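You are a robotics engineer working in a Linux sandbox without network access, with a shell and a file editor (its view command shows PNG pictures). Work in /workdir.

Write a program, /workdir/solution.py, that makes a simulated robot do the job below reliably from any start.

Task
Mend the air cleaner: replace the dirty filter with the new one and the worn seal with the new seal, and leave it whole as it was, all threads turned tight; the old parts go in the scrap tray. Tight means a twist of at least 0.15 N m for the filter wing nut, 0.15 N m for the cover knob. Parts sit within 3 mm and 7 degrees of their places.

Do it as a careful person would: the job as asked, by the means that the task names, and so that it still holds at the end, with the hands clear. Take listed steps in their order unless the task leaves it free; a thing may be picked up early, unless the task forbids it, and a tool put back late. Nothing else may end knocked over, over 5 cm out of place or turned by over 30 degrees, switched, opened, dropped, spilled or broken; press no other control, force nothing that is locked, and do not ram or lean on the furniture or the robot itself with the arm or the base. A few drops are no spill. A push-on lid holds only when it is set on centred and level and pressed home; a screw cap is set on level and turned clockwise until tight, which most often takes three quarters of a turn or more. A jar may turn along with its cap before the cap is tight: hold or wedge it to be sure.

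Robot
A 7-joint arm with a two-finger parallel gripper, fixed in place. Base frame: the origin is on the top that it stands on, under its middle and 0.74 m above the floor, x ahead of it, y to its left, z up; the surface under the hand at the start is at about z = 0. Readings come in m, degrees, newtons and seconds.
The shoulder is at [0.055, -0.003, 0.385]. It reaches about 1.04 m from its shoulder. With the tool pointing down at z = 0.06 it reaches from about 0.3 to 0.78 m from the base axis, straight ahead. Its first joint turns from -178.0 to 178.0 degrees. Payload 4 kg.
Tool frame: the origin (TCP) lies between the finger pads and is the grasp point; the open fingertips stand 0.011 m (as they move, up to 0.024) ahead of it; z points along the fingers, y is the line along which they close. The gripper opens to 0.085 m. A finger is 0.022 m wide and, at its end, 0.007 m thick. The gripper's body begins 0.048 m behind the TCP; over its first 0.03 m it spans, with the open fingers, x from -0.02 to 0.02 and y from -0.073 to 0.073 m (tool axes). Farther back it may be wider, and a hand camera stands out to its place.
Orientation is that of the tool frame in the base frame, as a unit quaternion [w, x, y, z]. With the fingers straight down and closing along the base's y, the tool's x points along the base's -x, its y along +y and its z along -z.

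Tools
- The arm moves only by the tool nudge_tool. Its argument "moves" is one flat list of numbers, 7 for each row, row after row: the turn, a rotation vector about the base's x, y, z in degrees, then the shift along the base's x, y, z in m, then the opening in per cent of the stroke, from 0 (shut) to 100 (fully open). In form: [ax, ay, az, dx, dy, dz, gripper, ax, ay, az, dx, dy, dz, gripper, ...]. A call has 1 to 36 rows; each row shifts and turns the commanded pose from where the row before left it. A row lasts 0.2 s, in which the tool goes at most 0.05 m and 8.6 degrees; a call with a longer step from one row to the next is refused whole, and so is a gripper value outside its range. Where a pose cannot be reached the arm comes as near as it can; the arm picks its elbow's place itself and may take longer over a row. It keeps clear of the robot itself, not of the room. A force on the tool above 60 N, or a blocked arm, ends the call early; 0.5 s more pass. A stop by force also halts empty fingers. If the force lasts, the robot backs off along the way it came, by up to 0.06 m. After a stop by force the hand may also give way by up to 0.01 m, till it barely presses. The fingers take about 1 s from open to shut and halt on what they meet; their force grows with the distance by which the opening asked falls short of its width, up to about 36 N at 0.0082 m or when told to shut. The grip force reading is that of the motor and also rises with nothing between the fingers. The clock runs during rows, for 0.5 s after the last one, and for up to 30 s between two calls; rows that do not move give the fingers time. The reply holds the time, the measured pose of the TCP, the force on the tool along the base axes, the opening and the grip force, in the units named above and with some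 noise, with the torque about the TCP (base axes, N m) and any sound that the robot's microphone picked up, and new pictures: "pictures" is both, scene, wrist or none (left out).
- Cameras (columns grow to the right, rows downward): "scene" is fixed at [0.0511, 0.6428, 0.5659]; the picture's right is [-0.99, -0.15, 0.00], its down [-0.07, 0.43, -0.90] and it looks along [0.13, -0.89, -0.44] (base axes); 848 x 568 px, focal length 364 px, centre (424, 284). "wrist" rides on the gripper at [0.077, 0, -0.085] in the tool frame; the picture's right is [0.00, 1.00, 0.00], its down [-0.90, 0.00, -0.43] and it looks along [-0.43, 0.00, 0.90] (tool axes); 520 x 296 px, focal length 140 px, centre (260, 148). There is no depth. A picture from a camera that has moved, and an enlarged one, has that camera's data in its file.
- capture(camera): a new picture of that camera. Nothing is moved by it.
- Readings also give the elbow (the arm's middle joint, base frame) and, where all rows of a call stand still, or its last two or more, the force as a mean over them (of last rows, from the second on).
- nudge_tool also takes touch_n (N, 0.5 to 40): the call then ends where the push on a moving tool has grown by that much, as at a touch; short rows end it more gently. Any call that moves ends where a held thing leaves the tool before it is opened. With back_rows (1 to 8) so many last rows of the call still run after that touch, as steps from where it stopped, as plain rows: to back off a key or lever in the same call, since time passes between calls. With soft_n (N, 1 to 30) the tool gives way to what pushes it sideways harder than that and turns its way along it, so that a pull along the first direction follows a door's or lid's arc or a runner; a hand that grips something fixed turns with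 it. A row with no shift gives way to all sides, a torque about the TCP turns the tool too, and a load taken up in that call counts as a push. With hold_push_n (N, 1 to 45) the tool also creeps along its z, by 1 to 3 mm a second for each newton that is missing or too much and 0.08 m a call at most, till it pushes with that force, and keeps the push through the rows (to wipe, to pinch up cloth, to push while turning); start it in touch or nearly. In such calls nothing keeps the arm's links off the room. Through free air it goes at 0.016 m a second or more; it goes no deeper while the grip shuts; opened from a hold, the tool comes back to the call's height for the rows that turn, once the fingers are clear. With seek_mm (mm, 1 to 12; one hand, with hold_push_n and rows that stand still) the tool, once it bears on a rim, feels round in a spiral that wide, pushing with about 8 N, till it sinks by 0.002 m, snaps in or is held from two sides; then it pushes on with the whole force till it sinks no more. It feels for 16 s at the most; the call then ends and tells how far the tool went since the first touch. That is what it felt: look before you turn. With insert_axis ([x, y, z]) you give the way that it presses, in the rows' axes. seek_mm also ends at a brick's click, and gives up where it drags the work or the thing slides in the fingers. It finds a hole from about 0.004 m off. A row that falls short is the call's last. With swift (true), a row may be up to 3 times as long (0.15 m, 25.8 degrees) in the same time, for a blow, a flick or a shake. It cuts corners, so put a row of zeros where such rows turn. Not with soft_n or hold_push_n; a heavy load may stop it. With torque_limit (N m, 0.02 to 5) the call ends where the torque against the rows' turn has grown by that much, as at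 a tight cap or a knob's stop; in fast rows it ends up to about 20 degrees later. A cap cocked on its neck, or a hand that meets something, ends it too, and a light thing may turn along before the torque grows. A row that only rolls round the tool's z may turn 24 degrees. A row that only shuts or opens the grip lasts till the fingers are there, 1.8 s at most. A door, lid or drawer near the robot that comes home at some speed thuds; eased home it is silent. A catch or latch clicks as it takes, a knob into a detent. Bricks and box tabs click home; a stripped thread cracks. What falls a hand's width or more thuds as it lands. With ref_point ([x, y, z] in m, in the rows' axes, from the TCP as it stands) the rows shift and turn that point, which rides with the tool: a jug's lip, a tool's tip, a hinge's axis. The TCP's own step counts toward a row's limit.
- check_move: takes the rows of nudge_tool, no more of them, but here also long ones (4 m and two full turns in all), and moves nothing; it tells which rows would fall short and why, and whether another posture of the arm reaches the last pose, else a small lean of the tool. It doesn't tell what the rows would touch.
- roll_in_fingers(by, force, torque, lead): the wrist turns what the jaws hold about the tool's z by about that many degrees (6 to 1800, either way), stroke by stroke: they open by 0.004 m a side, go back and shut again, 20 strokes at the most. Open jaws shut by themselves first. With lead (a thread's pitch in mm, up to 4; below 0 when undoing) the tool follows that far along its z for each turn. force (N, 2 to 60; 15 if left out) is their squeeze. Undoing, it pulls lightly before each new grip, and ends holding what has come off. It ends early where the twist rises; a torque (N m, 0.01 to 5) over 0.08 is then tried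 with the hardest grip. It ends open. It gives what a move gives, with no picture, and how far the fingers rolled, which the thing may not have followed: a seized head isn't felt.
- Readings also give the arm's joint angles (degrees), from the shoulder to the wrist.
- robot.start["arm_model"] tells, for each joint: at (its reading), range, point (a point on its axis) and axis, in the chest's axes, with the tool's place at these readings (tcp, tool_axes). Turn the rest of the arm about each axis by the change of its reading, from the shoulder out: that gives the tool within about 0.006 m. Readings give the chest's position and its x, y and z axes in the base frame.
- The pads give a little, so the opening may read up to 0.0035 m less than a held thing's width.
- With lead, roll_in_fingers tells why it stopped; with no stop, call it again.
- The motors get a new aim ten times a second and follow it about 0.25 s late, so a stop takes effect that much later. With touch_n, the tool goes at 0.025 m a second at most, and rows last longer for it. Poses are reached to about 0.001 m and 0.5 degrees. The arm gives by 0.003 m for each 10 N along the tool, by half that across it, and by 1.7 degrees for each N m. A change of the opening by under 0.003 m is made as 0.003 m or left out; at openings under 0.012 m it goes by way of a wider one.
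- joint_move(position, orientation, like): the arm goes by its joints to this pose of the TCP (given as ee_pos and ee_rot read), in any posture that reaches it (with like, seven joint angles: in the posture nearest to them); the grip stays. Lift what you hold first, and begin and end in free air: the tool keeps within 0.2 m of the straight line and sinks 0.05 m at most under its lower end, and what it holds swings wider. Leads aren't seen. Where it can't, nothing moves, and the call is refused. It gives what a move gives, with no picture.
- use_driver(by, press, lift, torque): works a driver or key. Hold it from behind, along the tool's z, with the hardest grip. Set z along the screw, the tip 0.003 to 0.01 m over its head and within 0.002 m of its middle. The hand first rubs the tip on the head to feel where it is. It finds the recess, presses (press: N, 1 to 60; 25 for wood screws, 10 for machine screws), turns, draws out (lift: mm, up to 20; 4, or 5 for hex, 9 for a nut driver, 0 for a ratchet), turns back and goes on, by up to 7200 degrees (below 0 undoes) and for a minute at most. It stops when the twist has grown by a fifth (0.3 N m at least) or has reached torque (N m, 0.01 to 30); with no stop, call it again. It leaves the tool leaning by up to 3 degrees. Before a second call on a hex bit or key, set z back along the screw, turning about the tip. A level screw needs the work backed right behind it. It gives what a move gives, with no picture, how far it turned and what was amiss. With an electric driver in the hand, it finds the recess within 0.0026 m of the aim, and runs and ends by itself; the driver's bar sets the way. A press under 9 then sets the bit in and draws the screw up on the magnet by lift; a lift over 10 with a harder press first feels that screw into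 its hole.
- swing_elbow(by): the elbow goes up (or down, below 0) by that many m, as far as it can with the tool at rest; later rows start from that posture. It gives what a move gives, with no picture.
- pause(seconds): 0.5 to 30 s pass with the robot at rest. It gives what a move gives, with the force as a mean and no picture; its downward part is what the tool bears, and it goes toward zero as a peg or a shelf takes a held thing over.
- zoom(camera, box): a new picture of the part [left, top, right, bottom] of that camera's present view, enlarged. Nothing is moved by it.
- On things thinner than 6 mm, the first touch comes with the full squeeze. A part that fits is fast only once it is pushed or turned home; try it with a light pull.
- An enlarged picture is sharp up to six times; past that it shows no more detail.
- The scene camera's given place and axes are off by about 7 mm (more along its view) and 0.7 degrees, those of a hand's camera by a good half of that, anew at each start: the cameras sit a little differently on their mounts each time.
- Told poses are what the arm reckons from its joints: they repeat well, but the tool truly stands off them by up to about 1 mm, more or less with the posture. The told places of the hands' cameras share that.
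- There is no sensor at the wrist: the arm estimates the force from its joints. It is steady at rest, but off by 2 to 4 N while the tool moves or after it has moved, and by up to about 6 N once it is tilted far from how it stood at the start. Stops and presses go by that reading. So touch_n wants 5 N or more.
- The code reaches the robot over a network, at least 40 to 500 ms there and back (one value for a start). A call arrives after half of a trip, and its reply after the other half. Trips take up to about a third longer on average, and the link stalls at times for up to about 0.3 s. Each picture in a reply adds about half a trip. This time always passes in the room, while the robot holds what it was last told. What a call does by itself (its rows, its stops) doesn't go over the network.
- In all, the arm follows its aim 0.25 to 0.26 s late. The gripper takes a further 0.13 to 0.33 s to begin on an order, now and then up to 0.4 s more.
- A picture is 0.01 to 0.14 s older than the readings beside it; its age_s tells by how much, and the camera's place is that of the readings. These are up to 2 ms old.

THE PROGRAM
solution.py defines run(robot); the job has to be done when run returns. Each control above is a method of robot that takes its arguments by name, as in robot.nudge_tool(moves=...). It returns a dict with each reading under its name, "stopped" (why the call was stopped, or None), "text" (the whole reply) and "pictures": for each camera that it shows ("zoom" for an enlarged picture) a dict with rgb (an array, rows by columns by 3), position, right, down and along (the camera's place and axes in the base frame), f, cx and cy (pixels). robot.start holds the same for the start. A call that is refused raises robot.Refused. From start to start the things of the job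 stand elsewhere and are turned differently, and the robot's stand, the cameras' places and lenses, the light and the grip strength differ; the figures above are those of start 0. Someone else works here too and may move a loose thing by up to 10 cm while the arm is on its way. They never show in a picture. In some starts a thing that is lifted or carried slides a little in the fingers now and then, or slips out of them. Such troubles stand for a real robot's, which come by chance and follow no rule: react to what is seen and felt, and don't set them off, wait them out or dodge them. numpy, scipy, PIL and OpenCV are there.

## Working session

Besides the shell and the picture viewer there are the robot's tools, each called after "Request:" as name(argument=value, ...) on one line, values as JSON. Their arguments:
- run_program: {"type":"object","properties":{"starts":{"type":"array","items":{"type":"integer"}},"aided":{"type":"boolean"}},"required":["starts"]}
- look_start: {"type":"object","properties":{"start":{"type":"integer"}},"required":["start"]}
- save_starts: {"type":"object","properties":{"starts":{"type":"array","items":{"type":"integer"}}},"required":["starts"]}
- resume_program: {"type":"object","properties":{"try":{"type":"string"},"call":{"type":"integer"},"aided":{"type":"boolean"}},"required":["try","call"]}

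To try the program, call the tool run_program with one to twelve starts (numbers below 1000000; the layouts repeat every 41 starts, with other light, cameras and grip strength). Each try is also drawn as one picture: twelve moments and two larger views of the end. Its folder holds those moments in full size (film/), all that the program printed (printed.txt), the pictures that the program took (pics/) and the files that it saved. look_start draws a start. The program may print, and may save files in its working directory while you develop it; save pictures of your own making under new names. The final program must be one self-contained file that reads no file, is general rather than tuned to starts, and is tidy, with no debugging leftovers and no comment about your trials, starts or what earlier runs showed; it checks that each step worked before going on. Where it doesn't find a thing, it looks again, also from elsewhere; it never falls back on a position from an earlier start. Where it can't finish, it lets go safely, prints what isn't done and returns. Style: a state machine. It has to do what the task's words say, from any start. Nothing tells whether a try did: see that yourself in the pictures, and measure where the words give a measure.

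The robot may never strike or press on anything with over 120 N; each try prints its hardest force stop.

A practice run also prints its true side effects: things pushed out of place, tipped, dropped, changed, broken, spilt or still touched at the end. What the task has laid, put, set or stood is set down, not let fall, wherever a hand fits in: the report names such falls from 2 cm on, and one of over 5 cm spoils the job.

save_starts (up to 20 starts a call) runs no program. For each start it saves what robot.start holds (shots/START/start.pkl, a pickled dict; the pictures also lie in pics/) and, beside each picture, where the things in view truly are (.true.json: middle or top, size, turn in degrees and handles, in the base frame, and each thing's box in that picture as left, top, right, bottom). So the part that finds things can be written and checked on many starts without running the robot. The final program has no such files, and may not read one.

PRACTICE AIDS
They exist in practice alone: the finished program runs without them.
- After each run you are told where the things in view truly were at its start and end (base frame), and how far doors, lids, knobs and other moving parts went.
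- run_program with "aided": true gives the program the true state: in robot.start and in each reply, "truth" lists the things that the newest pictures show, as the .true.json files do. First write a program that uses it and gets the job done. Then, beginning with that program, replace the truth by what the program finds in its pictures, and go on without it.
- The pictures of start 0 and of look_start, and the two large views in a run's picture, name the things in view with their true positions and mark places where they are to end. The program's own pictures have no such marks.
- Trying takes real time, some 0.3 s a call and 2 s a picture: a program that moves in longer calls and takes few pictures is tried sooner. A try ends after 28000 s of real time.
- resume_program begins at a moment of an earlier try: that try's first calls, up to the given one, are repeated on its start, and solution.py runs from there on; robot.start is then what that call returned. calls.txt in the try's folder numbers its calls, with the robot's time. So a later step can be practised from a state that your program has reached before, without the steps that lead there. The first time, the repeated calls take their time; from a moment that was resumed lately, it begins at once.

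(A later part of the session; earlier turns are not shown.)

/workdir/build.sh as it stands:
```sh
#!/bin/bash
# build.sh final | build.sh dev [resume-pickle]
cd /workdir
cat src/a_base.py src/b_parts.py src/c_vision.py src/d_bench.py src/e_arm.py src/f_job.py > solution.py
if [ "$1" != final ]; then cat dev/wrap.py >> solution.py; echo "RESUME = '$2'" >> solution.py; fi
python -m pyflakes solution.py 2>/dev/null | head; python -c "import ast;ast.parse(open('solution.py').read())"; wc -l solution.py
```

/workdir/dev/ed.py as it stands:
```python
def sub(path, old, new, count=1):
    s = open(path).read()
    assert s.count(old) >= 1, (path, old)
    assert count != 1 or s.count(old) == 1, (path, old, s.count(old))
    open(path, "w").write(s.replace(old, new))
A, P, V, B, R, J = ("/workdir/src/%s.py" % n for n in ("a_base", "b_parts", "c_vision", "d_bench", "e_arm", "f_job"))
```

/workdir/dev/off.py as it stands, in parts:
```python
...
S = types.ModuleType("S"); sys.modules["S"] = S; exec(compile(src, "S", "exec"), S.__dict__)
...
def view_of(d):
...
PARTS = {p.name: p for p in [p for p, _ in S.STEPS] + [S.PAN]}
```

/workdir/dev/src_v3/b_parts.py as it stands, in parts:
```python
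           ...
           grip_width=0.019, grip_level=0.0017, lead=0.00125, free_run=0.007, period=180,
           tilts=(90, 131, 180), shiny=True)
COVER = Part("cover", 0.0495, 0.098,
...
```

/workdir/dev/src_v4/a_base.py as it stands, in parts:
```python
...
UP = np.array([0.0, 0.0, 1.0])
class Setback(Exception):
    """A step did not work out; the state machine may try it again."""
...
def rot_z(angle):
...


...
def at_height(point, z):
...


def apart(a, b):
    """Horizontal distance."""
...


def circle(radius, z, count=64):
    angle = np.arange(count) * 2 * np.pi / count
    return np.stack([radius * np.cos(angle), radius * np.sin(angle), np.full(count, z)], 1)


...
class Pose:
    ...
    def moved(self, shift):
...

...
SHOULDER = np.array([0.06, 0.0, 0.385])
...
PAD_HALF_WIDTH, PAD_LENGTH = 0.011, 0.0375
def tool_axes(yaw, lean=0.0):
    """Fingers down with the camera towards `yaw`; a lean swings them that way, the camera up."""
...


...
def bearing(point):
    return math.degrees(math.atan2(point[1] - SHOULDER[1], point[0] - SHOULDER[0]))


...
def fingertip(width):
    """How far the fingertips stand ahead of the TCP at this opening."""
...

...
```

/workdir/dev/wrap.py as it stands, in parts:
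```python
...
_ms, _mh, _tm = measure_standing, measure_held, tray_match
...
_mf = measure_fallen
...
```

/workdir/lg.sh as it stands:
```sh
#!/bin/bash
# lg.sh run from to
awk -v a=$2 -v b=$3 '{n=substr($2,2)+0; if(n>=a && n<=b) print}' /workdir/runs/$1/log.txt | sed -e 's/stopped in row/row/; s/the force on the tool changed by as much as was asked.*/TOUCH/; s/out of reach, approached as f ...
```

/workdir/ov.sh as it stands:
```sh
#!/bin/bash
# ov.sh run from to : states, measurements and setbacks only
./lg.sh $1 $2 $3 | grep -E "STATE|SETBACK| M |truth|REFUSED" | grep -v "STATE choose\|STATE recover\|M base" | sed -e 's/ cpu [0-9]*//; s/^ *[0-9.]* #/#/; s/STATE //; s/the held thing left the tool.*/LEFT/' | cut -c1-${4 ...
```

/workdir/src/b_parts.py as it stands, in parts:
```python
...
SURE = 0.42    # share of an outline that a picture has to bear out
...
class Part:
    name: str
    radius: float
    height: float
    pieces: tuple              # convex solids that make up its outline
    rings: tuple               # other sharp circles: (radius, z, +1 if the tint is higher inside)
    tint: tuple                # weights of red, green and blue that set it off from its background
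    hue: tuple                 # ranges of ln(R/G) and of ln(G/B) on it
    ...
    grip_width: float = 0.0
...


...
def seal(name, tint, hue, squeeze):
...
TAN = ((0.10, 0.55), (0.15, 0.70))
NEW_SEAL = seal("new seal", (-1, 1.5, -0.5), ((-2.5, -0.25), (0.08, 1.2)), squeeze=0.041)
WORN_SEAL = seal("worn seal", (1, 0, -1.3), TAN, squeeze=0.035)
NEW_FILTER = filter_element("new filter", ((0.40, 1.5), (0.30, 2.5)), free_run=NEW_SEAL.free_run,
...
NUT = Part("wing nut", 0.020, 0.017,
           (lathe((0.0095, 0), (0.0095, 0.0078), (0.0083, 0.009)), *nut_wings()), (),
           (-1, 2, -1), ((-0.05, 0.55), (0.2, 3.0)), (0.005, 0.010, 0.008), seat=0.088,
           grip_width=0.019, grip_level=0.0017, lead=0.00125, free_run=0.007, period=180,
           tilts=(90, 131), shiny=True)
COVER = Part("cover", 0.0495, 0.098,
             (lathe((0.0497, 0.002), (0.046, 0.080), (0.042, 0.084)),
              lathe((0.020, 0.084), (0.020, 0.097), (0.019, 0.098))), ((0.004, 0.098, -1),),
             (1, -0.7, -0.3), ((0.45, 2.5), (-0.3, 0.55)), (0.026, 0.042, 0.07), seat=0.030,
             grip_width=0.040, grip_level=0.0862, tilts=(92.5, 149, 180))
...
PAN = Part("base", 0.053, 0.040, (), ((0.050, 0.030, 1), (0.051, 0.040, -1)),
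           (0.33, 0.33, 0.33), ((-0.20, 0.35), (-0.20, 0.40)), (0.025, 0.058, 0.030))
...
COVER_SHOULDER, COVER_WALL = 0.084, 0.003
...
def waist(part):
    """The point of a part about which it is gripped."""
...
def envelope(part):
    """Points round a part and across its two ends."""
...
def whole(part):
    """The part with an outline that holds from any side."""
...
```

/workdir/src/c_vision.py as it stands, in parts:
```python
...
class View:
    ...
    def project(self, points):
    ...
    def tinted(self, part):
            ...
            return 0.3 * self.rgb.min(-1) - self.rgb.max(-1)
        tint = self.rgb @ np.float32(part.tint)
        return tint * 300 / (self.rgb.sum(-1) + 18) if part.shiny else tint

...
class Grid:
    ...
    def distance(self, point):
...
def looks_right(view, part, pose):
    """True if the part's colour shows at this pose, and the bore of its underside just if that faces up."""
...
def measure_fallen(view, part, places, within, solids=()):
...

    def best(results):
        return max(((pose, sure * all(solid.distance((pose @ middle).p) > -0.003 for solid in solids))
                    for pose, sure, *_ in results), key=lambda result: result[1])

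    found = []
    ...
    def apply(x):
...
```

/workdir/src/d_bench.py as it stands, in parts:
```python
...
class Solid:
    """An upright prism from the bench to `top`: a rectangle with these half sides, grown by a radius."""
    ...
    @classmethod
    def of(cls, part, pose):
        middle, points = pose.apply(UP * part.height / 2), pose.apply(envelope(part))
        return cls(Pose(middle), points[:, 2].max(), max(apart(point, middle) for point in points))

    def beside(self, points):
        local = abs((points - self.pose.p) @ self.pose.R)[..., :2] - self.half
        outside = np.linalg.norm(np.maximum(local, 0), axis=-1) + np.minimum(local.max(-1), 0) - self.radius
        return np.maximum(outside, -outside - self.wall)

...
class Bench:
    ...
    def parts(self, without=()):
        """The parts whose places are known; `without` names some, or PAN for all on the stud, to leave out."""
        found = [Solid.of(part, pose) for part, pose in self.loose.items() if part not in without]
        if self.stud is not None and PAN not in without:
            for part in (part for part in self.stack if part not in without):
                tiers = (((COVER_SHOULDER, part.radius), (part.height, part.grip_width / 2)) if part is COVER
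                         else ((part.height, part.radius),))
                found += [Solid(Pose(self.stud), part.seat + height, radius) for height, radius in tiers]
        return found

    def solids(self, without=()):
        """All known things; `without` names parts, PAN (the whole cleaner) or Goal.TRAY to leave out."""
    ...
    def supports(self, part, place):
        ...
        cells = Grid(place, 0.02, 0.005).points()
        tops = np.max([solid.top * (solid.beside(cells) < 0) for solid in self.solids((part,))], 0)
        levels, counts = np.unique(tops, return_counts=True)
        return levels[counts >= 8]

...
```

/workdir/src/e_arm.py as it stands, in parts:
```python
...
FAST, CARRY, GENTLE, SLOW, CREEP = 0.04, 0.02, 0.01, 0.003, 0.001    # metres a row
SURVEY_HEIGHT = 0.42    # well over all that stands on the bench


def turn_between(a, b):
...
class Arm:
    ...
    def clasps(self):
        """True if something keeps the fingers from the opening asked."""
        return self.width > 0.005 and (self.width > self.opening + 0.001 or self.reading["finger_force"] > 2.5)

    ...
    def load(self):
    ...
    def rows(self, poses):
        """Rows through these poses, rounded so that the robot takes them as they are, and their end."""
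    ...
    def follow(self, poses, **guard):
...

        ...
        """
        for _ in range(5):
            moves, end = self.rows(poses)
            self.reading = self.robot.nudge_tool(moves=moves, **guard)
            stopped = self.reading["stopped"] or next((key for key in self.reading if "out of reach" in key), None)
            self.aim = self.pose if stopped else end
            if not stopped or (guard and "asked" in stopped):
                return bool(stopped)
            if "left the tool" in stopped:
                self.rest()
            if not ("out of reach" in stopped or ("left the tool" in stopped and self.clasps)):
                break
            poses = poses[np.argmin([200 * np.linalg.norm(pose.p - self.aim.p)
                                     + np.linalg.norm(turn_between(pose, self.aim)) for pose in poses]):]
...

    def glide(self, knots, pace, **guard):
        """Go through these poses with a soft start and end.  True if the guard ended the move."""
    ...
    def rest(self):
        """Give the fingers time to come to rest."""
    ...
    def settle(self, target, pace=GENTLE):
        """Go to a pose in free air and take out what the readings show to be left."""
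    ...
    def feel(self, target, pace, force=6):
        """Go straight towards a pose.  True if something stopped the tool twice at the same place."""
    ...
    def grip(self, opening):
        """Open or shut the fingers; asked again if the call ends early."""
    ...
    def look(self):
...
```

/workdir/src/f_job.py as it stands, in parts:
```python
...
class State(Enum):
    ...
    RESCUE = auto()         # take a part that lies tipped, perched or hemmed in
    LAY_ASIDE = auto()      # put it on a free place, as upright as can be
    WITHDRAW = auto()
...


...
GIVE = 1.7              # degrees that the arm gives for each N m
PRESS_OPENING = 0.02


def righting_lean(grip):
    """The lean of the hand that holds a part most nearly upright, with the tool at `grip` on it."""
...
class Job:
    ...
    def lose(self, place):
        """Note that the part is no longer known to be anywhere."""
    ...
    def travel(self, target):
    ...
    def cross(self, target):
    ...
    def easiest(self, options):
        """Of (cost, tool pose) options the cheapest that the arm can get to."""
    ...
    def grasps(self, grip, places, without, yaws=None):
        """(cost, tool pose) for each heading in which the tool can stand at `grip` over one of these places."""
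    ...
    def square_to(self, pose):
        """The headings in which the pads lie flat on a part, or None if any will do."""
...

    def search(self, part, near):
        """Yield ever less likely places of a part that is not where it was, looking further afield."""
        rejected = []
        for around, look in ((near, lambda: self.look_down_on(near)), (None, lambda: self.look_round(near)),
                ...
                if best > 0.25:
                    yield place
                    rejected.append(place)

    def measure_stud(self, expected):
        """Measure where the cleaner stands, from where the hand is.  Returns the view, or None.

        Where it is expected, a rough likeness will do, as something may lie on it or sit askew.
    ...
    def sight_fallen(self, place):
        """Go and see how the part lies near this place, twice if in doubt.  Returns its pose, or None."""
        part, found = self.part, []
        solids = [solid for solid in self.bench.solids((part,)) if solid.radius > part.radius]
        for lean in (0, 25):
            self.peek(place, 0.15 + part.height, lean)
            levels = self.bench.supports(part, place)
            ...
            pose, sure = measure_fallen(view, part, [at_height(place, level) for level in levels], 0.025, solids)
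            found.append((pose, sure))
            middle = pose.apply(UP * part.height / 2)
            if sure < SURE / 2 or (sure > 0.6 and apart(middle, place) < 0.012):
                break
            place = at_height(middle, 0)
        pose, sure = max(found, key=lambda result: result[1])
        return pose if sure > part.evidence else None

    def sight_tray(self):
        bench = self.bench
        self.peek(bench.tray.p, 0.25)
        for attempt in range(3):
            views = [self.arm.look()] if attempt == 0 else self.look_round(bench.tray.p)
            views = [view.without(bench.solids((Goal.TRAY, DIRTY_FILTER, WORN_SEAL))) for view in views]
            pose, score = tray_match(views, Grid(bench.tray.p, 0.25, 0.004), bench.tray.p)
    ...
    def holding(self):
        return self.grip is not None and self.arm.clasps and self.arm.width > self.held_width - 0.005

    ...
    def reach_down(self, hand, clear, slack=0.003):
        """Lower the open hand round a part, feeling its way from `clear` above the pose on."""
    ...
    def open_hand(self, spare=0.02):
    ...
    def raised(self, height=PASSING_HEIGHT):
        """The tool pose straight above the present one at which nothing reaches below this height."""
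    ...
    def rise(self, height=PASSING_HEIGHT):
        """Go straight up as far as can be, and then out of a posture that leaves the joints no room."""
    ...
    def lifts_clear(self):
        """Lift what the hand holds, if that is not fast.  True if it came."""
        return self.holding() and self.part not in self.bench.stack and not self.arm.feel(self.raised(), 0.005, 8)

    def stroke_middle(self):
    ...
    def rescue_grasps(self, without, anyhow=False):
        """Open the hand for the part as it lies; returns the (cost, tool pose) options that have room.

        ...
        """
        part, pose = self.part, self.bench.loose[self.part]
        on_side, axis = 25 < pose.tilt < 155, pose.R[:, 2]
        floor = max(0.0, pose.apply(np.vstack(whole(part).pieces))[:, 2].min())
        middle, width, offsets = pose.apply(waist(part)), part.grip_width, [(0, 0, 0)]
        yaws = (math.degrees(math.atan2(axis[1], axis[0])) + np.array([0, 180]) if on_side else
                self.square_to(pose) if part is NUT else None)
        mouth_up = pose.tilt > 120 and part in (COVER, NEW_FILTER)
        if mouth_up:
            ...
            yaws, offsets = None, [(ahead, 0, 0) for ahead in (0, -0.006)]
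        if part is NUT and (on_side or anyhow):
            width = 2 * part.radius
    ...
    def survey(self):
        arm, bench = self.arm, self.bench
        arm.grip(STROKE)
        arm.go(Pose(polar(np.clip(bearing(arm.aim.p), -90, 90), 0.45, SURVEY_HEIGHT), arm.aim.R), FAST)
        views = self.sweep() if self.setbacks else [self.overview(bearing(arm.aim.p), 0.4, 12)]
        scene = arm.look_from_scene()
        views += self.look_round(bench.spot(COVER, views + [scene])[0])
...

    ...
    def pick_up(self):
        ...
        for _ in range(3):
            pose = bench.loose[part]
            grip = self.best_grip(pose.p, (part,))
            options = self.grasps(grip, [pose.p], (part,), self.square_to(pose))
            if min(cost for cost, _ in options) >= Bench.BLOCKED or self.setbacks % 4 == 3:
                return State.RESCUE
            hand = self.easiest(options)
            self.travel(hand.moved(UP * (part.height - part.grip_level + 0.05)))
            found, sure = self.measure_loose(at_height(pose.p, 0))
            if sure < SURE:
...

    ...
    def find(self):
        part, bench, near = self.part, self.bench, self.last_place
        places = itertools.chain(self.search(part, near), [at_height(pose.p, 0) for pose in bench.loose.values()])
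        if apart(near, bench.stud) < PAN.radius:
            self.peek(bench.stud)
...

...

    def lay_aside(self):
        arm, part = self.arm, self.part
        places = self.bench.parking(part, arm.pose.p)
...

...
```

Request:
resume_program(try="048_start203", call=296, aided=true)

```text
start 203: the program ran to its end; ended at 622 s after 42 calls; force stops 0; side effects: none; picture: runs/050_start203/film.png
truly, at the start (base frame, m): air cleaner base middle [0.513, -0.196, 0.069], turned -85.0 degrees; new seal middle [0.646, -0.291, 0.005], turned 168.0 degrees; new filter middle [0.42, -0.423, 0.024], turned -81.0 degrees; air cleaner cover middle [0.513, -0.196, 0.079], turned -85.0 degrees; cover knob middle [0.513, -0.196, 0.139], turned -85.0 degrees; scrap tray top [0.325, -0.014, 0.004], turned -45.0 degrees
truly, at the end (base frame, m): air cleaner base middle [0.513, -0.196, 0.069], turned -70.0 degrees; new seal middle [0.646, -0.291, 0.005], turned 168.0 degrees; new filter middle [0.42, -0.423, 0.024], turned -81.0 degrees; air cleaner cover middle [0.541, -0.38, 0.049], turned -100.0 degrees; filter wing nut middle [0.233, -0.278, 0.009], turned 72.0 degrees; cover knob middle [0.35, -0.22, 0.012], turned -15.0 degrees; dirty filter middle [0.513, -0.196, 0.064], turned -70.0 degrees; worn seal middle [0.513, -0.196, 0.035], turned -70.0 degrees; scrap tray top [0.325, -0.014, 0.004], turned -45.0 degrees; scrap tray middle [0.325, -0.014, 0.015], turned -45.0 degrees
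[0.257, -0.29, 0.007] tilt 131 130.99990431167762
  (0.008, 0.013) [0.254, -0.29, 0.008] tilt 113 [0.2, -1.1, -0.1]
  (0.004, 0.014) [0.25, -0.289, 0.009] tilt 90 [1.0, -0.2, -0.8]
  (0.0, 0.0145) [0.25, -0.289, 0.009] tilt 87 [1.4, -0.2, -0.4]
  (-0.003, 0.015) [0.248, -0.287, 0.011] tilt 76 [1.5, -0.9, 0.6]
  (-0.006, 0.015) [0.247, -0.286, 0.011] tilt 68 [3.0, -0.3, 2.7]
  (-0.009, 0.015) [0.233, -0.278, 0.009] tilt 0 [0.4, -0.3, -0.7]
  (-0.012, 0.015) [0.233, -0.278, 0.009] tilt 0 [0.5, -1.3, -0.9]
  (-0.015, 0.015) [0.233, -0.278, 0.009] tilt 0 [0.3, -0.9, -0.4]
  (-0.018, 0.015) [0.233, -0.278, 0.009] tilt 0 [-0.5, -1.2, -0.5]
  (-0.024, 0.015) [0.233, -0.278, 0.009] tilt 0 [0.8, -1.4, 0.7]
[0.233, -0.278, 0.009] tilt 0
```

```bash
cd /workdir && ./lg.sh 048_start201 578 590 | cut -c1-135;  ./lg.sh 048_start220 524 532 | cut -c1-135; ./ov.sh 048_start200 586 593; ./ov.sh 048_start217 473 480; ./ov.sh 048_start201 369 376; ./lg.sh 048_start218 124 131 | cut -c1-135; ./ov.sh 048_start204 300 318
```

```text
1004.2 #578 n 4 [400.0 -430.1 81.2] yaw -52.2 lean -0.2 F [0.3, 1.3, -0.6] T 0.01 w 29.7 ff 45 j 1 -1 41 0 
1008.8 #579 n 20 [403.5 -269.2 202.2] yaw 52.0 lean -0.3 F [0.3, -0.5, 0.9] T 0.08 w 29.7 ff 45 j -27 21 45 70 
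1009.9 #580 n 3 [404.3 -269.1 196.7] yaw 52.0 lean -0.3 F [0.2, 1.1, 1.6] T 0.11 w 29.7 ff 45 j -26 22 45 69 
1011.1 #581 n 3 [404.2 -269.3 197.0] yaw 52.0 lean -0.3 F [0.2, 1.1, 1.6] T 0.11 w 29.7 ff 45 j -26 22 45 69 
1011.1 #582 M held knob d[-0.0 0.0 0.1] pitch -0.0 sure 0.67 TRUE [0.7 -0.5 -0.2] tilt 0
1012.9 #583 n 5 [403.4 -269.5 172.7] yaw 52.0 lean -0.3 F [0.8, 0.0, 2.2] T 0.04 w 29.7 ff 44 j -25 23 41 68 
1014.3 #584 n 4 {'tn': 6} [403.4 -269.3 169.8] yaw 52.0 lean -0.3 F [-0.1, -0.1, 2.9] T 0.05 w 29.7 ff 45 j -24 24 40 68 
1016.2 #585 n 9 {'tn': 5} [402.6 -269.6 167.0] yaw 52.0 lean -0.3 F [-0.7, -1.1, 1.5] T 0.09 w 29.7 ff 44 j -24 24 40 68 row 7: TOUCH
1017.5 #586 n 6 {'tn': 5} [402.5 -269.8 166.5] yaw 52.0 lean 0.1 F [-0.9, -1.3, 2.3] T 0.09 w 29.7 ff 45 j -24 24 40 68 row 4: TOUCH
1023.7 #587 n 28 [403.9 -270.9 168.7] yaw -128.0 lean 0.4 F [-1.2, -0.5, 0.7] T 0.04 w 29.7 ff 44 j 26 -23 41 -67 
1025.9 #588 n 8 {'tn': 8} [404.1 -270.3 179.1] yaw -128.0 lean 0.4 F [0.0, -0.1, -1.4] T -0.1 w 29.7 ff 45 j 27 -23 42 -68 
1025.9 #588 SETBACK fit Setback the thread of the knob does not take
1025.9 #589 truth [0.404, -0.27, 0.159] 5 [0.146, 0.172] stud [ 0.403 -0.2703 0. ]
1025.9 #589 STATE recover knob cpu 24
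1027.7 #590 n 6 {'tn': 8} [403.0 -270.8 197.3] yaw -128.0 lean 0.3 F [-0.6, 0.1, -0.9] T -0.12 w 29.7 ff 46 j 28 -21 45 -69 
1027.7 #590 STATE lay_aside knob cpu 24
 993.2 #524 . swing 0 {'by': 0.3} [459.5 200.8 196.5] yaw 116.7 lean 0.4 F [-0.7, 2.5, -0.2] T -0.1 w 29.6 ff 44 j -22 17 45 74 oor 
 993.2 #525 M held knob d[0.0 0.0 0.2] pitch 0.0 sure 0.65 TRUE [0.8 -0.2 0.3] tilt 0
 995.3 #526 n 5 [459.5 200.6 172.9] yaw 116.7 lean 0.4 F [-0.4, 0.1, 0.6] T -0.09 w 29.6 ff 44 j -21 19 41 73 
 996.7 #527 n 4 {'tn': 6} [459.4 200.9 169.3] yaw 116.7 lean 0.4 F [-0.2, -0.1, -0.1] T -0.11 w 29.6 ff 44 j -20 19 41 72 
 998.8 #528 n 8 {'tn': 5} [459.7 200.2 166.6] yaw 116.7 lean 0.4 F [0.0, -0.1, 0.1] T -0.11 w 29.6 ff 44 j -20 19 40 72 row 7: TOUCH
1000.5 #529 n 6 {'tn': 5} [459.7 200.2 166.6] yaw 116.7 lean 0.4 F [0.2, -0.4, 0.0] T -0.11 w 29.6 ff 44 j -20 19 40 72 row 5: TOUCH
1006.7 #530 n 28 [458.3 200.4 169.0] yaw -63.2 lean -0.6 F [-0.1, 1.2, -0.3] T -0.07 w 29.2 ff 44 j 27 -26 42 -65 
1009.0 #531 n 8 {'tn': 8} [459.7 199.9 179.1] yaw -63.1 lean -0.5 F [0.2, 0.6, -1.5] T -0.33 w 29.2 ff 44 j 29 -26 44 -64 
1009.0 #531 SETBACK fit Setback the thread of the knob does not take
1009.0 #532 truth [0.46, 0.2, 0.159] 5 [0.145, 0.172] stud [0.4591 0.2003 0. ]
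1009.0 #532 STATE recover knob cpu 23
#588 M cover [310.6 -219.7 0.0] d[-0.0 0.4] yaw -3 sure 0.95 TRUE [-0.6 -0.3 0.0] tilt 0
#591 SETBACK pick_up Setback the fingers missed the cover
#592 truth [0.335, -0.306, 0.049] 0 [0.0, 0.098] stud [ 0.4084 -0.0042 0. ]
#475 M cover [360.4 -290.7 0.0] d[-0.0 -0.1] yaw 3 sure 0.96 TRUE [0.6 -0.3 0.0] tilt 0
#478 SETBACK pick_up Setback the fingers missed the cover
#479 truth [0.261, -0.284, 0.049] 0 [0.0, 0.098] stud [ 0.5161 -0.1584 0. ]
#370 M new filter [614.0 -339.2 0.0] d[0.3 -0.1] yaw -0 sure 0.93 TRUE [-0.0 0.2 0.0] tilt 0
#374 SETBACK pick_up Setback the fingers missed the new filter
#375 truth [0.549, -0.331, 0.024] 0 [0.0, 0.048] stud [ 0.402 -0.2703 0. ]
 282.3 #124 n 6 {'tn': 6} [481.4 -261.2 139.1] yaw -31.8 lean 0.0 F [3.2, -0.8, -2.2] T 0.19 w 60.0 ff 0 j 0 0 40 0 
 284.5 #125 n 1 [481.4 -261.2 139.1] yaw -31.8 lean 0.1 F [3.4, -0.8, -2.1] T 0.2 w 39.6 ff 28 j 0 0 40 0 
 287.1 #126 n 15 {'tn': 8} [482.5 -260.9 152.1] yaw -31.8 lean 0.4 F [0.4, 1.3, 9.5] T 0.06 w 16.8 ff 4 j 0 0 41 0 row 8: TOUCH
 289.3 #127 n 9 {'tn': 8} [480.0 -260.7 151.8] yaw -31.8 lean -0.4 F [-1.2, 0.4, -3.1] T 0.15 w 5.5 ff 28 j 0 -1 42 1 row 7: TOUCH
 291.3 #128 n 9 {'tn': 8} [479.9 -260.7 151.8] yaw -31.8 lean -0.2 F [-0.3, 0.3, -5.2] T 0.13 w 5.5 ff 28 j 0 -1 42 1 row 5: TOUCH
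 292.9 #129 n 7 {'tn': 6} [480.0 -260.6 151.8] yaw -31.7 lean -0.2 F [0.4, -0.8, -3.7] T 0.16 w 5.5 ff 27 j 0 0 42 0 row 3: TOUCH
 294.5 #130 n 9 {'tn': 6} [480.0 -260.6 151.8] yaw -31.7 lean -0.2 F [0.5, -1.0, -3.1] T 0.16 w 5.5 ff 28 j 1 0 42 0 row 4: TOUCH
 294.5 #130 SETBACK lift_off Setback the cover catches on the stud
 294.5 #131 truth [0.478, -0.261, 0.079] 0 [0.03, 0.128] stud [ 0.4814 -0.2609 0. ]
 294.5 #131 STATE recover cover cpu 6
#304 check worn seal
#305 M worn seal [324.4 -13.3 4.0] d[0.4 -1.4] yaw -21 sure 0.27 TRUE [-0.4 1.3 -0.0] tilt 0
#305 SETBACK check Setback the worn seal is not where it was set down
#306 truth [0.324, -0.012, 0.009] 0 [0.004, 0.014] stud [ 0.4961 -0.2761 0. ]
#308 find worn seal
#312 M spot worn seal [324.1 -11.8] 0.49 [255.1 -60.7] 0.05 [326.9 -89.4] 0.05 TRUE [0.324, -0.012, 0.009]
#316 M fallen worn seal mid [324.3 -12.4 9.0] tilt 0 sure 0.71 levels [4.0] TRUE [-0.3 0.4 -0.0] tilt 0
#316 look_ahead new seal
```

```bash
cd /workdir/dev && cat > p8.py <<'E'
from ed import *
# solids of a part
sub(B, '''    def of(cls, part, pose):
        middle, points = pose.apply(UP * part.height / 2), pose.apply(envelope(part))
        return cls(Pose(middle), points[:, 2].max(), max(apart(point, middle) for point in points))
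''', '''    def of(cls, part, pose):
        """The prisms that enclose a part."""
        middle, points = pose.apply(UP * part.height / 2), pose.apply(envelope(part))
        if part is COVER and pose.tilt < 8:
            return [cls(Pose(middle), pose.p[2] + COVER_SHOULDER, part.radius),
                    cls(Pose(middle), pose.p[2] + part.height, part.grip_width / 2)]
        return [cls(Pose(middle), points[:, 2].max(), max(apart(point, middle) for point in points))]
''')
sub(B, '''        found = [Solid.of(part, pose) for part, pose in self.loose.items() if part not in without]
        if self.stud is not None and PAN not in without:
            for part in (part for part in self.stack if part not in without):
                tiers = (((COVER_SHOULDER, part.radius), (part.height, part.grip_width / 2)) if part is COVER
                         else ((part.height, part.radius),))
                found += [Solid(Pose(self.stud), part.seat + height, radius) for height, radius in tiers]
        return found
''', '''        poses = dict(self.loose)
        if self.stud is not None and PAN not in without:
            poses.update({part: Pose(at_height(self.stud, part.seat)) for part in self.stack})
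        return [solid for part, pose in poses.items() if part not in without for solid in Solid.of(part, pose)]
''')
# slips
sub(R, "return self.width > 0.005 and (", "return self.width > 0.0015 and (")
sub(R, '''        for _ in range(5):
            moves, end = self.rows(poses)
''', '''        width = self.width
        for _ in range(5):
            moves, end = self.rows(poses)
''')
sub(R, '''            if not stopped or (guard and "asked" in stopped):
                return bool(stopped)
            if "left the tool" in stopped:
                self.rest()
            if not ("out of reach" in stopped or ("left the tool" in stopped and self.clasps)):
                break
''', '''            if not stopped:
                return False
            if "left the tool" in stopped or self.width < width - SLIP:
                self.rest()
                if not self.clasps or self.width < width - SLIP:
                    raise Setback("the fingers have lost their hold")
            elif guard and "asked" in stopped:
                return True
            elif "out of reach" not in stopped:
                break
''')
sub(R, '''SURVEY_HEIGHT = 0.42    # well over all that stands on the bench
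''', '''SURVEY_HEIGHT = 0.42    # well over all that stands on the bench
SLIP = 0.005            # the fingers close by more than this only if their load has gone or swung round
''')
sub(J, "self.arm.width > self.held_width - 0.005", "self.arm.width > self.held_width - SLIP")
sub(J, '''        return self.holding() and self.part not in self.bench.stack and not self.arm.feel(self.raised(), 0.005, 8)
''', '''        arm, bench = self.arm, self.bench
        if self.grip is None or not arm.clasps or self.part in bench.stack:
            return False
        return (self.holding() or apart(arm.pose.p, bench.stud) > 0.04) and not arm.feel(self.raised(), 0.005, 8)
''')
# two looks that agree
sub(J, '''        """Go and see how the part lies near this place, twice if in doubt.  Returns its pose, or None."""''',
 '''        """Go and see how the part lies near this place: its pose if one look is clear or two agree, else None."""''')
sub(J, '''        for lean in (0, 25):
''', '''        for lean in (0, 30, 15):
''')
sub(J, '''            found.append((pose, sure))
            middle = pose.apply(UP * part.height / 2)
            if sure < SURE / 2 or (sure > 0.6 and apart(middle, place) < 0.012):
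                break
            place = at_height(middle, 0)
        pose, sure = max(found, key=lambda result: result[1])
        return pose if sure > part.evidence else None
''', '''            middle = pose.apply(UP * part.height / 2)
            if sure > 0.62 and apart(middle, place) < 0.012:
                return pose
            for other_sure, other_middle, other in found:
                if np.linalg.norm(middle - other_middle) < 0.006 and max(sure, other_sure) > part.evidence:
                    return pose if sure > other_sure else other
            found.append((sure, middle, pose))
            best, middle, _ = max(found, key=lambda look: look[0])
            if best < (SURE / 2 if lean == 0 else SURE):
                break
            place = at_height(middle, 0)
        return None
''')
sub(J, '''        places = itertools.chain(self.search(part, near), [at_height(pose.p, 0) for pose in bench.loose.values()])
''', '''        perches = [at_height(pose.p, 0) for pose in bench.loose.values()]
        places = itertools.chain(self.search(part, near, perches))
''')
sub(J, "places = itertools.chain(self.search(part, near, perches))", "places = self.search(part, near, perches)")
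sub(J, '''    def search(self, part, near):
        """Yield ever less likely places of a part that is not where it was, looking further afield."""
''', '''    def search(self, part, near, perches=()):
        """Yield ever less likely places of a part that is not where it was: on the bench, or on other things."""
''')
sub(J, '''                    yield place
                    rejected.append(place)
''', '''                    yield place
                    rejected.append(place)
            if around is near:
                yield from (place for place in perches if apart(place, near) < 0.15)
        yield from (place for place in perches if apart(place, near) >= 0.15)
''')
# the nut is tipped up
sub(J, '''    LAY_ASIDE = auto() ''', '''    TIP_UP = auto()         # push a lying nut back on to its foot
    LAY_ASIDE = auto() ''')
sub(J, '''PRESS_OPENING = 0.02
''', '''PRESS_OPENING = 0.02
# How the edge of the shut fingers goes to tip the nut up: (distance before the rim it turns over, height).
TIPPING_PATH = ((0.026, 0.012), (0.009, 0.012), (0.006, 0.0143), (0.003, 0.0155), (0.0, 0.016), (-0.008, 0.016))
''')
sub(J, '''        part, pose = self.part, self.bench.loose[self.part]
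        on_side, axis = 25 < pose.tilt < 155, pose.R[:, 2]
        floor = max(0.0, pose.apply(np.vstack(whole(part).pieces))[:, 2].min())
        middle, width, offsets = pose.apply(waist(part)), part.grip_width, [(0, 0, 0)]
        yaws = (math.degrees(math.atan2(axis[1], axis[0])) + np.array([0, 180]) if on_side else
                self.square_to(pose) if part is NUT else None)
''', '''        part, pose = self.part, self.bench.loose[self.part]
        floor = max(0.0, pose.apply(np.vstack(whole(part).pieces))[:, 2].min())
        middle, width, offsets = pose.apply(waist(part)), part.grip_width, [(0, 0, 0)]
        yaws = (self.square_to(pose) if part is NUT else
                heading(pose.R[:, 2]) + np.array([0, 180]) if 25 < pose.tilt < 155 else None)
''')
sub(J, "if part is NUT and (on_side or anyhow):", "if part is NUT and anyhow:")
sub(J, '''        pose = bench.loose[part]
        options = self.rescue_grasps((part,)) or''', '''        pose = bench.loose[part]
        if part is NUT and pose.tilt > 60:
            if pose.tilt < 150 and all(solid.beside(pose.p) > 0.04 for solid in bench.solids((part,))):
                return State.TIP_UP
            # Lying in a tight place, it is moved as if it stood, with the pads flat on its wings.
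            middle, floor = pose.apply(waist(part)), pose.apply(np.vstack(part.pieces))[:, 2].min()
            pose = bench.loose[part] = Pose(at_height(middle, floor), rot_z(heading(pose.R[:, 0])))
        options = self.rescue_grasps((part,)) or''')
sub(J, '''    def lay_aside(self):
''', '''    def tip_up(self):
        arm, pose = self.arm, self.bench.loose[NUT]
        yaw = heading(pose.R[:, 2])
        # A nut that rests on its wings first rolls back on to its side.
        rim = at_height(pose.p, 0) - rot_z(yaw)[:, 0] * 0.0002 * max(0, pose.tilt - 90)
        path = [rim + rot_z(yaw) @ (ahead + PAD_HALF_WIDTH, 0, z + fingertip(0)) for ahead, z in TIPPING_PATH]
        arm.grip(0)
        hand = self.easiest(self.grasps(Pose(UP * path[0][2], tool_axes(0)), [at_height(path[0], 0)], (NUT,),
                                        yaw + np.array([0, 180])))
        self.travel(hand.moved(UP * 0.03))
        self.reach_down(hand, 0.015)
        arm.settle(hand)
        self.lose(pose.p)
        arm.glide([Pose(point, hand.R) for point in path[1:]], 0.0015)
        self.rise()
        self.open_hand()
        return State.CHOOSE

    def lay_aside(self):
''')
sub(A, '''def circle(''', '''def heading(vector):
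    return math.degrees(math.atan2(vector[1], vector[0]))


def circle(''')
sub(A, '''    return math.degrees(math.atan2(point[1] - SHOULDER[1], point[0] - SHOULDER[0]))''', '''    return heading(point - SHOULDER)''')
E
python p8.py && cd .. && grep -n "heading" src/*.py | cut -c1-150
```

```text
src/a_base.py:54:def heading(vector):
src/a_base.py:121:    return heading(point - SHOULDER)
src/b_parts.py:122:def resting(part, place, heading, tilt):
src/b_parts.py:123:    """The pose of a part that lies on this place with its top tilted towards `heading`."""
src/b_parts.py:124:    axes = rot_z(heading) @ rot_y(tilt) @ rot_z(90)
src/c_vision.py:325:            poses = [resting(part, place, heading, tilt) for heading in range(0, 360, 10)]
src/e_arm.py:24:    The hand changes its heading only while it hangs straight down, which keeps the wrist from flipping.
src/f_job.py:162:        """(cost, tool pose) for each heading in which the tool can stand at `grip` over one of these places."""
src/f_job.py:166:            heading = bearing(place)
src/f_job.py:167:            for turn in np.arange(-150, 151, 15) if yaws is None else wrap(yaws - heading):
src/f_job.py:168:                hand = Pose(place, rot_z(heading + turn)) @ grip
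src/f_job.py:174:        """The headings in which the pads lie flat on a part, or None if any will do."""
src/f_job.py:223:        views, heading = [], bearing(spot)
src/f_job.py:227:            axes = tool_axes(heading + turn)
src/f_job.py:426:        """The heading about which the hand has most room for half turns on the stud."""
src/f_job.py:438:        """Grip the nut or the knob on the stud, at a heading within the strokes' range."""
src/f_job.py:495:                heading(pose.R[:, 2]) + np.array([0, 180]) if 25 < pose.tilt < 155 else None)
src/f_job.py:801:            pose = bench.loose[part] = Pose(at_height(middle, floor), rot_z(heading(pose.R[:, 0])))
src/f_job.py:817:        yaw = heading(pose.R[:, 2])
```

```bash
cd /workdir && sed -i 's/def heading(vector)/def azimuth(vector)/; s/return heading(point/return azimuth(point/' src/a_base.py && sed -i 's/heading(pose\.R/azimuth(pose.R/' src/f_job.py && ./build.sh dev /workdir/runs/048_start203/state_260.pkl && echo "UNTIL = 7" >> solution.py
```

```text
2149 solution.py
```

Request:
resume_program(try="048_start203", call=260, aided=true)

```text
start 203: the program ran to its end; ended at 566 s after 36 calls; force stops 0; side effects: none; picture: runs/051_start203/film.png
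truly, at the start (base frame, m): air cleaner base middle [0.513, -0.196, 0.069], turned -85.0 degrees; new seal middle [0.646, -0.291, 0.005], turned 168.0 degrees; new filter middle [0.42, -0.423, 0.024], turned -81.0 degrees; air cleaner cover middle [0.513, -0.196, 0.079], turned -85.0 degrees; cover knob middle [0.513, -0.196, 0.139], turned -85.0 degrees; scrap tray top [0.325, -0.014, 0.004], turned -45.0 degrees
truly, at the end (base frame, m): 
The air cleaner is mended.
```

```bash
cd /workdir && ./ov.sh 051_start203 0 999 140; ./build.sh dev /workdir/runs/048_start202/state_314.pkl && echo "UNTIL = 5" >> solution.py
```

```text
#260 rescue wing nut
#271 lay_aside wing nut
#281 find wing nut
#286 M spot wing nut [327.5 -325.0] 2.00 [347.5 -90.0] 0.85 [502.5 -142.5] 0.27 TRUE [0.327, -0.326, 0.01]
#290 M fallen wing nut mid [327.2 -326.1 8.5] tilt 0 sure 0.58 levels [0.0] TRUE [-0.2 0.1 1.5] tilt 176
#294 M fallen wing nut mid [324.9 -329.8 8.5] tilt 0 sure 0.45 levels [0.0] TRUE [2.1 3.8 1.5] tilt 176
#294 withdraw
2149 solution.py
```

Request:
resume_program(try="048_start202", call=314, aided=true)

```text
start 202: the program ran to its end; ended at 790 s after 133 calls; force stops 0; side effects: none; picture: runs/052_start202/film.png
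truly, at the start (base frame, m): air cleaner base middle [0.543, -0.399, 0.069], turned -53.0 degrees; new seal middle [0.776, -0.289, 0.005], turned -73.0 degrees; new filter middle [0.612, -0.29, 0.024], turned -139.0 degrees; air cleaner cover middle [0.543, -0.399, 0.079], turned -53.0 degrees; cover knob middle [0.543, -0.399, 0.139], turned -53.0 degrees; scrap tray top [0.325, -0.085, 0.004], turned -45.0 degrees; scrap tray middle [0.325, -0.085, 0.015], turned -45.0 degrees; air cleaner leaflet middle [0.612, 0.023, 0.133], turned -51.0 degrees
truly, at the end (base frame, m): air cleaner base middle [0.542, -0.399, 0.069], turned -53.0 degrees; new seal middle [0.776, -0.289, 0.005], turned -73.0 degrees; new filter middle [0.612, -0.29, 0.024], turned -139.0 degrees; air cleaner cover middle [0.36, -0.3, 0.049], turned -58.0 degrees; filter wing nut middle [0.48, -0.221, 0.009], turned -50.0 degrees; cover knob middle [0.399, -0.47, 0.012], turned 18.0 degrees; dirty filter middle [0.37, -0.101, 0.028], turned -47.0 degrees; worn seal middle [0.351, -0.319, 0.099], turned -57.0 degrees; scrap tray top [0.325, -0.085, 0.004], turned -45.0 degrees; scrap tray middle [0.325, -0.085, 0.015], turned -45.0 degrees; air cleaner leaflet middle [0.611, 0.022, 0.133], turned -51.0 degrees
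The air cleaner is mended.
```

```bash
cd /workdir && ./ov.sh 052_start202 0 999 140 | head -50
```

```text
#314 find worn seal
#318 M spot worn seal [345.0 -162.9] 0.50 [534.8 -47.9] 0.35 [310.5 -131.3] 0.31 TRUE [0.351, -0.319, 0.099]
#322 M fallen worn seal mid [355.8 -179.9 27.0] tilt 90 sure 0.28 levels [4.0 30.0] TRUE [-4.8 -139.1 72.0] tilt 32
#326 M fallen worn seal mid [336.0 -164.1 53.0] tilt 90 sure 0.29 levels [0.0 4.0 30.0] TRUE [15.0 -154.9 46.0] tilt 32
#330 M fallen worn seal mid [560.8 -44.7 5.0] tilt 0 sure 0.00 levels [0.0] TRUE [-209.8 -274.3 94.0] tilt 32
#334 M fallen worn seal mid [298.6 -147.1 30.0] tilt 98 sure 0.58 levels [4.0 30.0] TRUE [52.4 -171.9 69.0] tilt 32
#339 M fallen worn seal mid [277.1 -128.2 23.0] tilt 90 sure 0.19 levels [0.0 4.0 30.0] TRUE [73.9 -190.8 76.0] tilt 32
#344 M fallen worn seal mid [278.2 -121.6 54.6] tilt 81 sure 0.71 levels [0.0 4.0 30.0] TRUE [72.8 -197.4 44.4] tilt 32
#347 M fallen worn seal mid [360.2 -303.8 93.4] tilt 23 sure 0.32 levels [84.0 98.0] TRUE [-9.2 -15.2 5.6] tilt 32
#350 M fallen worn seal mid [350.9 -311.2 107.0] tilt 90 sure 0.34 levels [84.0 98.0] TRUE [0.1 -7.8 -8.0] tilt 32
#362 M spot worn seal [341.9 -155.9] 0.45 [842.1 -40.9] 0.35 [902.5 10.9] 0.28 TRUE [0.351, -0.319, 0.099]
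#366 M fallen worn seal mid [824.7 -49.4 5.0] tilt 0 sure 0.00 levels [0.0] TRUE [-473.7 -269.6 94.0] tilt 32
#371 M fallen worn seal mid [915.9 16.5 24.0] tilt 98 sure 0.40 levels [0.0] TRUE [-564.9 -335.5 75.0] tilt 32
#376 M fallen worn seal mid [921.5 38.6 5.0] tilt 0 sure 0.00 levels [0.0] TRUE [-570.5 -357.6 94.0] tilt 32
#382 M fallen worn seal mid [1084.2 -121.4 5.0] tilt 0 sure 0.00 levels [0.0] TRUE [-733.2 -197.6 94.0] tilt 32
#406 M spot worn seal [399.4 450.7] 0.37 [1060.6 -138.6] 0.36 [980.1 -58.1] 0.35 TRUE [0.351, -0.319, 0.099]
#411 M fallen worn seal mid [375.8 440.3 5.0] tilt 0 sure 0.00 levels [0.0] TRUE [-24.8 -759.3 94.0] tilt 32
#416 M fallen worn seal mid [1003.9 -41.7 5.0] tilt 0 sure 0.00 levels [0.0] TRUE [-652.9 -277.3 94.0] tilt 32
#421 M fallen worn seal mid [506.0 412.5 24.9] tilt 80 sure 0.26 levels [0.0] TRUE [-155.0 -731.5 74.1] tilt 32
#426 M fallen worn seal mid [504.4 429.6 22.2] tilt 99 sure 0.36 levels [0.0] TRUE [-153.4 -748.6 76.8] tilt 32
#432 M fallen worn seal mid [776.2 -288.8 5.0] tilt 0 sure 0.00 levels [0.0 10.0] TRUE [-425.2 -30.2 94.0] tilt 32
#435 M fallen worn seal mid [611.8 -284.9 53.0] tilt 0 sure 0.00 levels [48.0] TRUE [-260.8 -34.1 46.0] tilt 32
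#438 M fallen worn seal mid [393.1 -466.3 5.0] tilt 0 sure 0.00 levels [0.0 23.0] TRUE [-42.1 147.3 94.0] tilt 32
#441 M fallen worn seal mid [470.8 -228.9 5.0] tilt 0 sure 0.00 levels [0.0 17.0] TRUE [-119.8 -90.1 94.0] tilt 32
#445 M fallen worn seal mid [370.2 -103.3 89.4] tilt 2 sure 0.83 levels [52.0] TRUE [-19.2 -215.7 9.6] tilt 32
#445 withdraw
```

```bash
cd /workdir && ./lg.sh 051_start203 268 279 | cut -c1-120; cd dev && cat > p9.py <<'E'
from ed import *
sub(P, "tilts=(90, 131), shiny=True)", "tilts=(90, 131, 180), shiny=True)")
sub(P, "    tint: tuple                # weights of red, green and blue that set it off from its background",
       "    tint: tuple                # weights of red, green and blue that set it off; of several, the least counts")
sub(P, 'seal("worn seal", (1, 0, -1.3), TAN', 'seal("worn seal", ((1, 0, -1.3), (-1, 1.8, 0)), TAN')
sub(V, "tint = self.rgb @ np.float32(part.tint)", "tint = (self.rgb @ np.float32(part.tint).reshape(-1, 3).T).min(-1)")
sub(V, '''    def best(results):
        return max(((pose, sure * all(solid.distance((pose @ middle).p) > -0.003 for solid in solids))
                    for pose, sure, *_ in results), key=lambda result: result[1])
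''', '''    def possible(pose):
        return (pose.apply(np.vstack(shape.pieces))[:, 2].min() < max(place[2] for place in places) + 0.012
                and all(solid.distance((pose @ middle).p) > -0.003 for solid in solids))

    def best(results):
        return max(((pose, sure * possible(pose)) for pose, sure, *_ in results), key=lambda result: result[1])
''')
sub(B, '''        tops = np.max([solid.top * (solid.beside(cells) < 0) for solid in self.solids((part,))], 0)
''', '''        tops = np.max([solid.top * (solid.beside(cells) < 0) for solid in self.solids((part,))
                       if solid.wall == math.inf], 0)
''')
sub(J, "TIPPING_PATH = ((0.026, 0.012),", "TIPPING_PATH = ((0.034, 0.012),")
sub(J, "if pose.tilt < 150 and all(solid.beside(pose.p) > 0.04", "if all(solid.beside(pose.p) > 0.045")
sub(J, '''        yaw = azimuth(pose.R[:, 2])
''', '''        across = np.cross(pose.R[:, 0], UP)
        yaw = azimuth(across if across @ pose.R[:, 2] > 0 else -across)
''')
E
python p9.py; cat > t_f.py <<'E'
from off import *
import glob, re
def one(f, show=True):
    d=pickle.load(open(f,"rb")); v=view_of(d); part=PARTS[d["part"]]
    pose,sure=S._mf(v,part,d["places"],0.025)
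    t=d["truth"]; mid=pose.apply(S.UP*part.height/2)
    return "%s %s tilt %.0f sure %.2f err %.1f true %s"%(f.split("runs/")[1],part.name,pose.tilt,sure,np.linalg.norm(np.array(t["centre"])-mid)*1e3,t.get("tilt"))
if __name__=="__main__":
    from multiprocessing import Pool
    fs=[f for a in sys.argv[1:] for f in sorted(glob.glob("/workdir/runs/"+a))]
    with Pool(os.cpu_count()) as p:
        for r in p.map(one,fs): print(r)
E
nproc; python t_f.py "051_start203/fallen_*" "052_start202/fallen_3[345]*" "052_start202/fallen_445*" "042_start21/fallen_481*" "046_start85/fallen_392*" "046_start86/fallen_512*" "046_start90/fallen_2*" "046_start83/fallen_3*" "048_start204/fallen_316*" "042_start12/fallen_323*"
```

```text
 517.6 #268 n 3 [386.0 -224.9 51.0] yaw -4.5 lean 0.0 F [1.0, -0.5, 0.8] T -0.09 w 52.4 ff 0 j -8 24 16 6 
 519.8 #269 n 8 {'tn': 6} [386.9 -225.5 23.9] yaw -4.5 lean 0.0 F [0.2, -1.2, 0.7] T -0.04 w 52.4 ff 0 j -6 25 12 6 
 521.9 #270 n 1 [386.6 -225.5 24.8] yaw -4.5 lean 0.0 F [-0.4, -0.8, 1.8] T -0.04 w 18.8 ff 38 j -6 25 12 6 
 524.8 #271 n 12 {'tn': 10} [386.3 -225.1 54.2] yaw -4.5 lean 0.0 F [1.0, -0.3, -1.9] T -0.08 w 18.8 ff 37 j -9 24 16 7 
 524.8 #271 STATE lay_aside wing nut cpu 2
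 524.8 #272 P [330.2 -330.7 25.3] rel 0 lean 0 cost 0.03
 526.9 #273 n 4 [386.4 -225.2 75.4] yaw -4.6 lean 0.1 F [-0.3, -0.2, -1.5] T -0.06 w 18.8 ff 38 j -10 23 19 7 
 529.5 #274 n 10 [329.9 -331.0 74.8] yaw -50.6 lean 0.1 F [0.0, -0.4, -0.7] T -0.06 w 18.8 ff 37 j -3 7 22 -6 
 530.9 #275 n 4 [330.1 -330.5 59.4] yaw -50.6 lean 0.0 F [1.0, -0.8, 0.4] T 0.09 w 18.8 ff 38 j -3 7 20 -6 
 532.1 #276 n 3 [330.1 -330.7 61.0] yaw -50.6 lean 0.0 F [0.7, -1.0, -0.1] T 0.09 w 18.8 ff 38 j -3 7 21 -6 
 537.2 #277 n 26 {'tn': 6} [330.3 -330.8 24.2] yaw -50.6 lean 0.0 F [-0.5, -0.6, 0.0] T -0.11 w 17.6 ff 38 j -2 7 16 -7 
 538.8 #278 n 8 {'tn': 6} [330.6 -331.0 24.2] yaw -50.6 lean 0.1 F [-0.9, -1.1, -0.1] T -0.05 w 17.6 ff 38 j -2 7 16 -6 
 540.2 #279 n 1 [330.6 -331.0 24.1] yaw -50.9 lean 0.2 F [-1.1, -1.5, -0.3] T -0.01 w 39.2 ff 0 j -2 7 16 -7 
2
051_start203/fallen_290.pkl wing nut tilt 180 sure 0.64 err 1.5 true 176
051_start203/fallen_294.pkl wing nut tilt 180 sure 0.70 err 2.0 true 176
052_start202/fallen_330.pkl worn seal tilt 0 sure 0.00 err 371.5 true 32
052_start202/fallen_334.pkl worn seal tilt 99 sure 0.59 err 191.6 true 32
052_start202/fallen_339.pkl worn seal tilt 90 sure 0.23 err 216.3 true 32
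052_start202/fallen_344.pkl worn seal tilt 99 sure 0.68 err 211.9 true 32
052_start202/fallen_347.pkl worn seal tilt 90 sure 0.34 err 17.9 true 32
052_start202/fallen_350.pkl worn seal tilt 90 sure 0.61 err 10.2 true 32
052_start202/fallen_445.pkl worn seal tilt 90 sure 0.17 err 228.8 true 32
042_start21/fallen_481.pkl wing nut tilt 0 sure 0.59 err 1.1 true 0
046_start85/fallen_392.pkl wing nut tilt 0 sure 0.65 err 1.1 true 0
046_start86/fallen_512.pkl wing nut tilt 0 sure 0.58 err 1.6 true 0
046_start90/fallen_226.pkl wing nut tilt 180 sure 0.72 err 22.6 true 0
046_start90/fallen_239.pkl wing nut tilt 131 sure 0.27 err 65.9 true 0
046_start90/fallen_241.pkl wing nut tilt 0 sure 0.26 err 58.9 true 0
046_start90/fallen_244.pkl wing nut tilt 0 sure 0.40 err 1.7 true 0
046_start90/fallen_274.pkl wing nut tilt 0 sure 0.67 err 1.5 true 0
046_start83/fallen_351.pkl worn seal tilt 13 sure 0.55 err 2.4 true 10
046_start83/fallen_389.pkl worn seal tilt 0 sure 0.41 err 4.3 true 10
048_start204/fallen_316.pkl worn seal tilt 0 sure 0.74 err 0.5 true 0
042_start12/fallen_323.pkl worn seal tilt 0 sure 0.74 err 0.3 true 0
```

```bash
cd /workdir/dev && cat > t_g.py <<'E'
from off import *
import cv2
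ims=[]
for f in ("052_start202/fallen_347","052_start202/fallen_350","046_start83/fallen_389"):
    d=pickle.load(open("/workdir/runs/"+f+".pkl","rb")); v=view_of(d); part=PARTS[d["part"]]
    for p in d["places"]:
        pose,sure=S._ms(v,part,p,0.025); print(f,p,pose.p,sure,S.looks_right(v,part,pose))
    t=v.tinted(part); ims.append(np.vstack([v.rgb[...,::-1].clip(0,255),np.dstack([(t+128).clip(0,255)]*3)]).astype(np.uint8))
    u=v.project(np.array(d["truth"]["centre"])+S.circle(0.018,0.004,6)).astype(int); print([v.rgb[y,x].round().tolist() for x,y in u][:3])
cv2.imwrite("/workdir/view/a.jpg",np.hstack([cv2.resize(i,(440,500)) for i in ims]))
E
python t_g.py
```

```text
052_start202/fallen_347 [ 0.3605 -0.3004  0.084 ] [ 0.3504 -0.3182  0.084 ] 0.24444444444444444 True
052_start202/fallen_347 [ 0.3605 -0.3004  0.098 ] [ 0.3517 -0.3194  0.098 ] 0.17525773195876287 True
[[186.0, 160.0, 125.0], [94.0, 64.0, 41.0], [197.0, 168.0, 134.0]]
052_start202/fallen_350 [ 0.3602 -0.3038  0.084 ] [ 0.3581 -0.3075  0.084 ] 0.06741573033707865 True
052_start202/fallen_350 [ 0.3602 -0.3038  0.098 ] [ 0.3567 -0.31    0.098 ] 0.14736842105263157 True
[[182.0, 147.0, 107.0], [97.0, 67.0, 44.0], [92.0, 69.0, 52.0]]
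046_start83/fallen_389 [ 0.2213 -0.436   0.03  ] [ 0.2195 -0.4345  0.03  ] 0.4084507042253521 True
046_start83/fallen_389 [ 0.2213 -0.436   0.045 ] [ 0.2203 -0.4364  0.045 ] 0.41333333333333333 True
[[164.0, 137.0, 110.0], [144.0, 117.0, 94.0], [172.0, 146.0, 118.0]]
```

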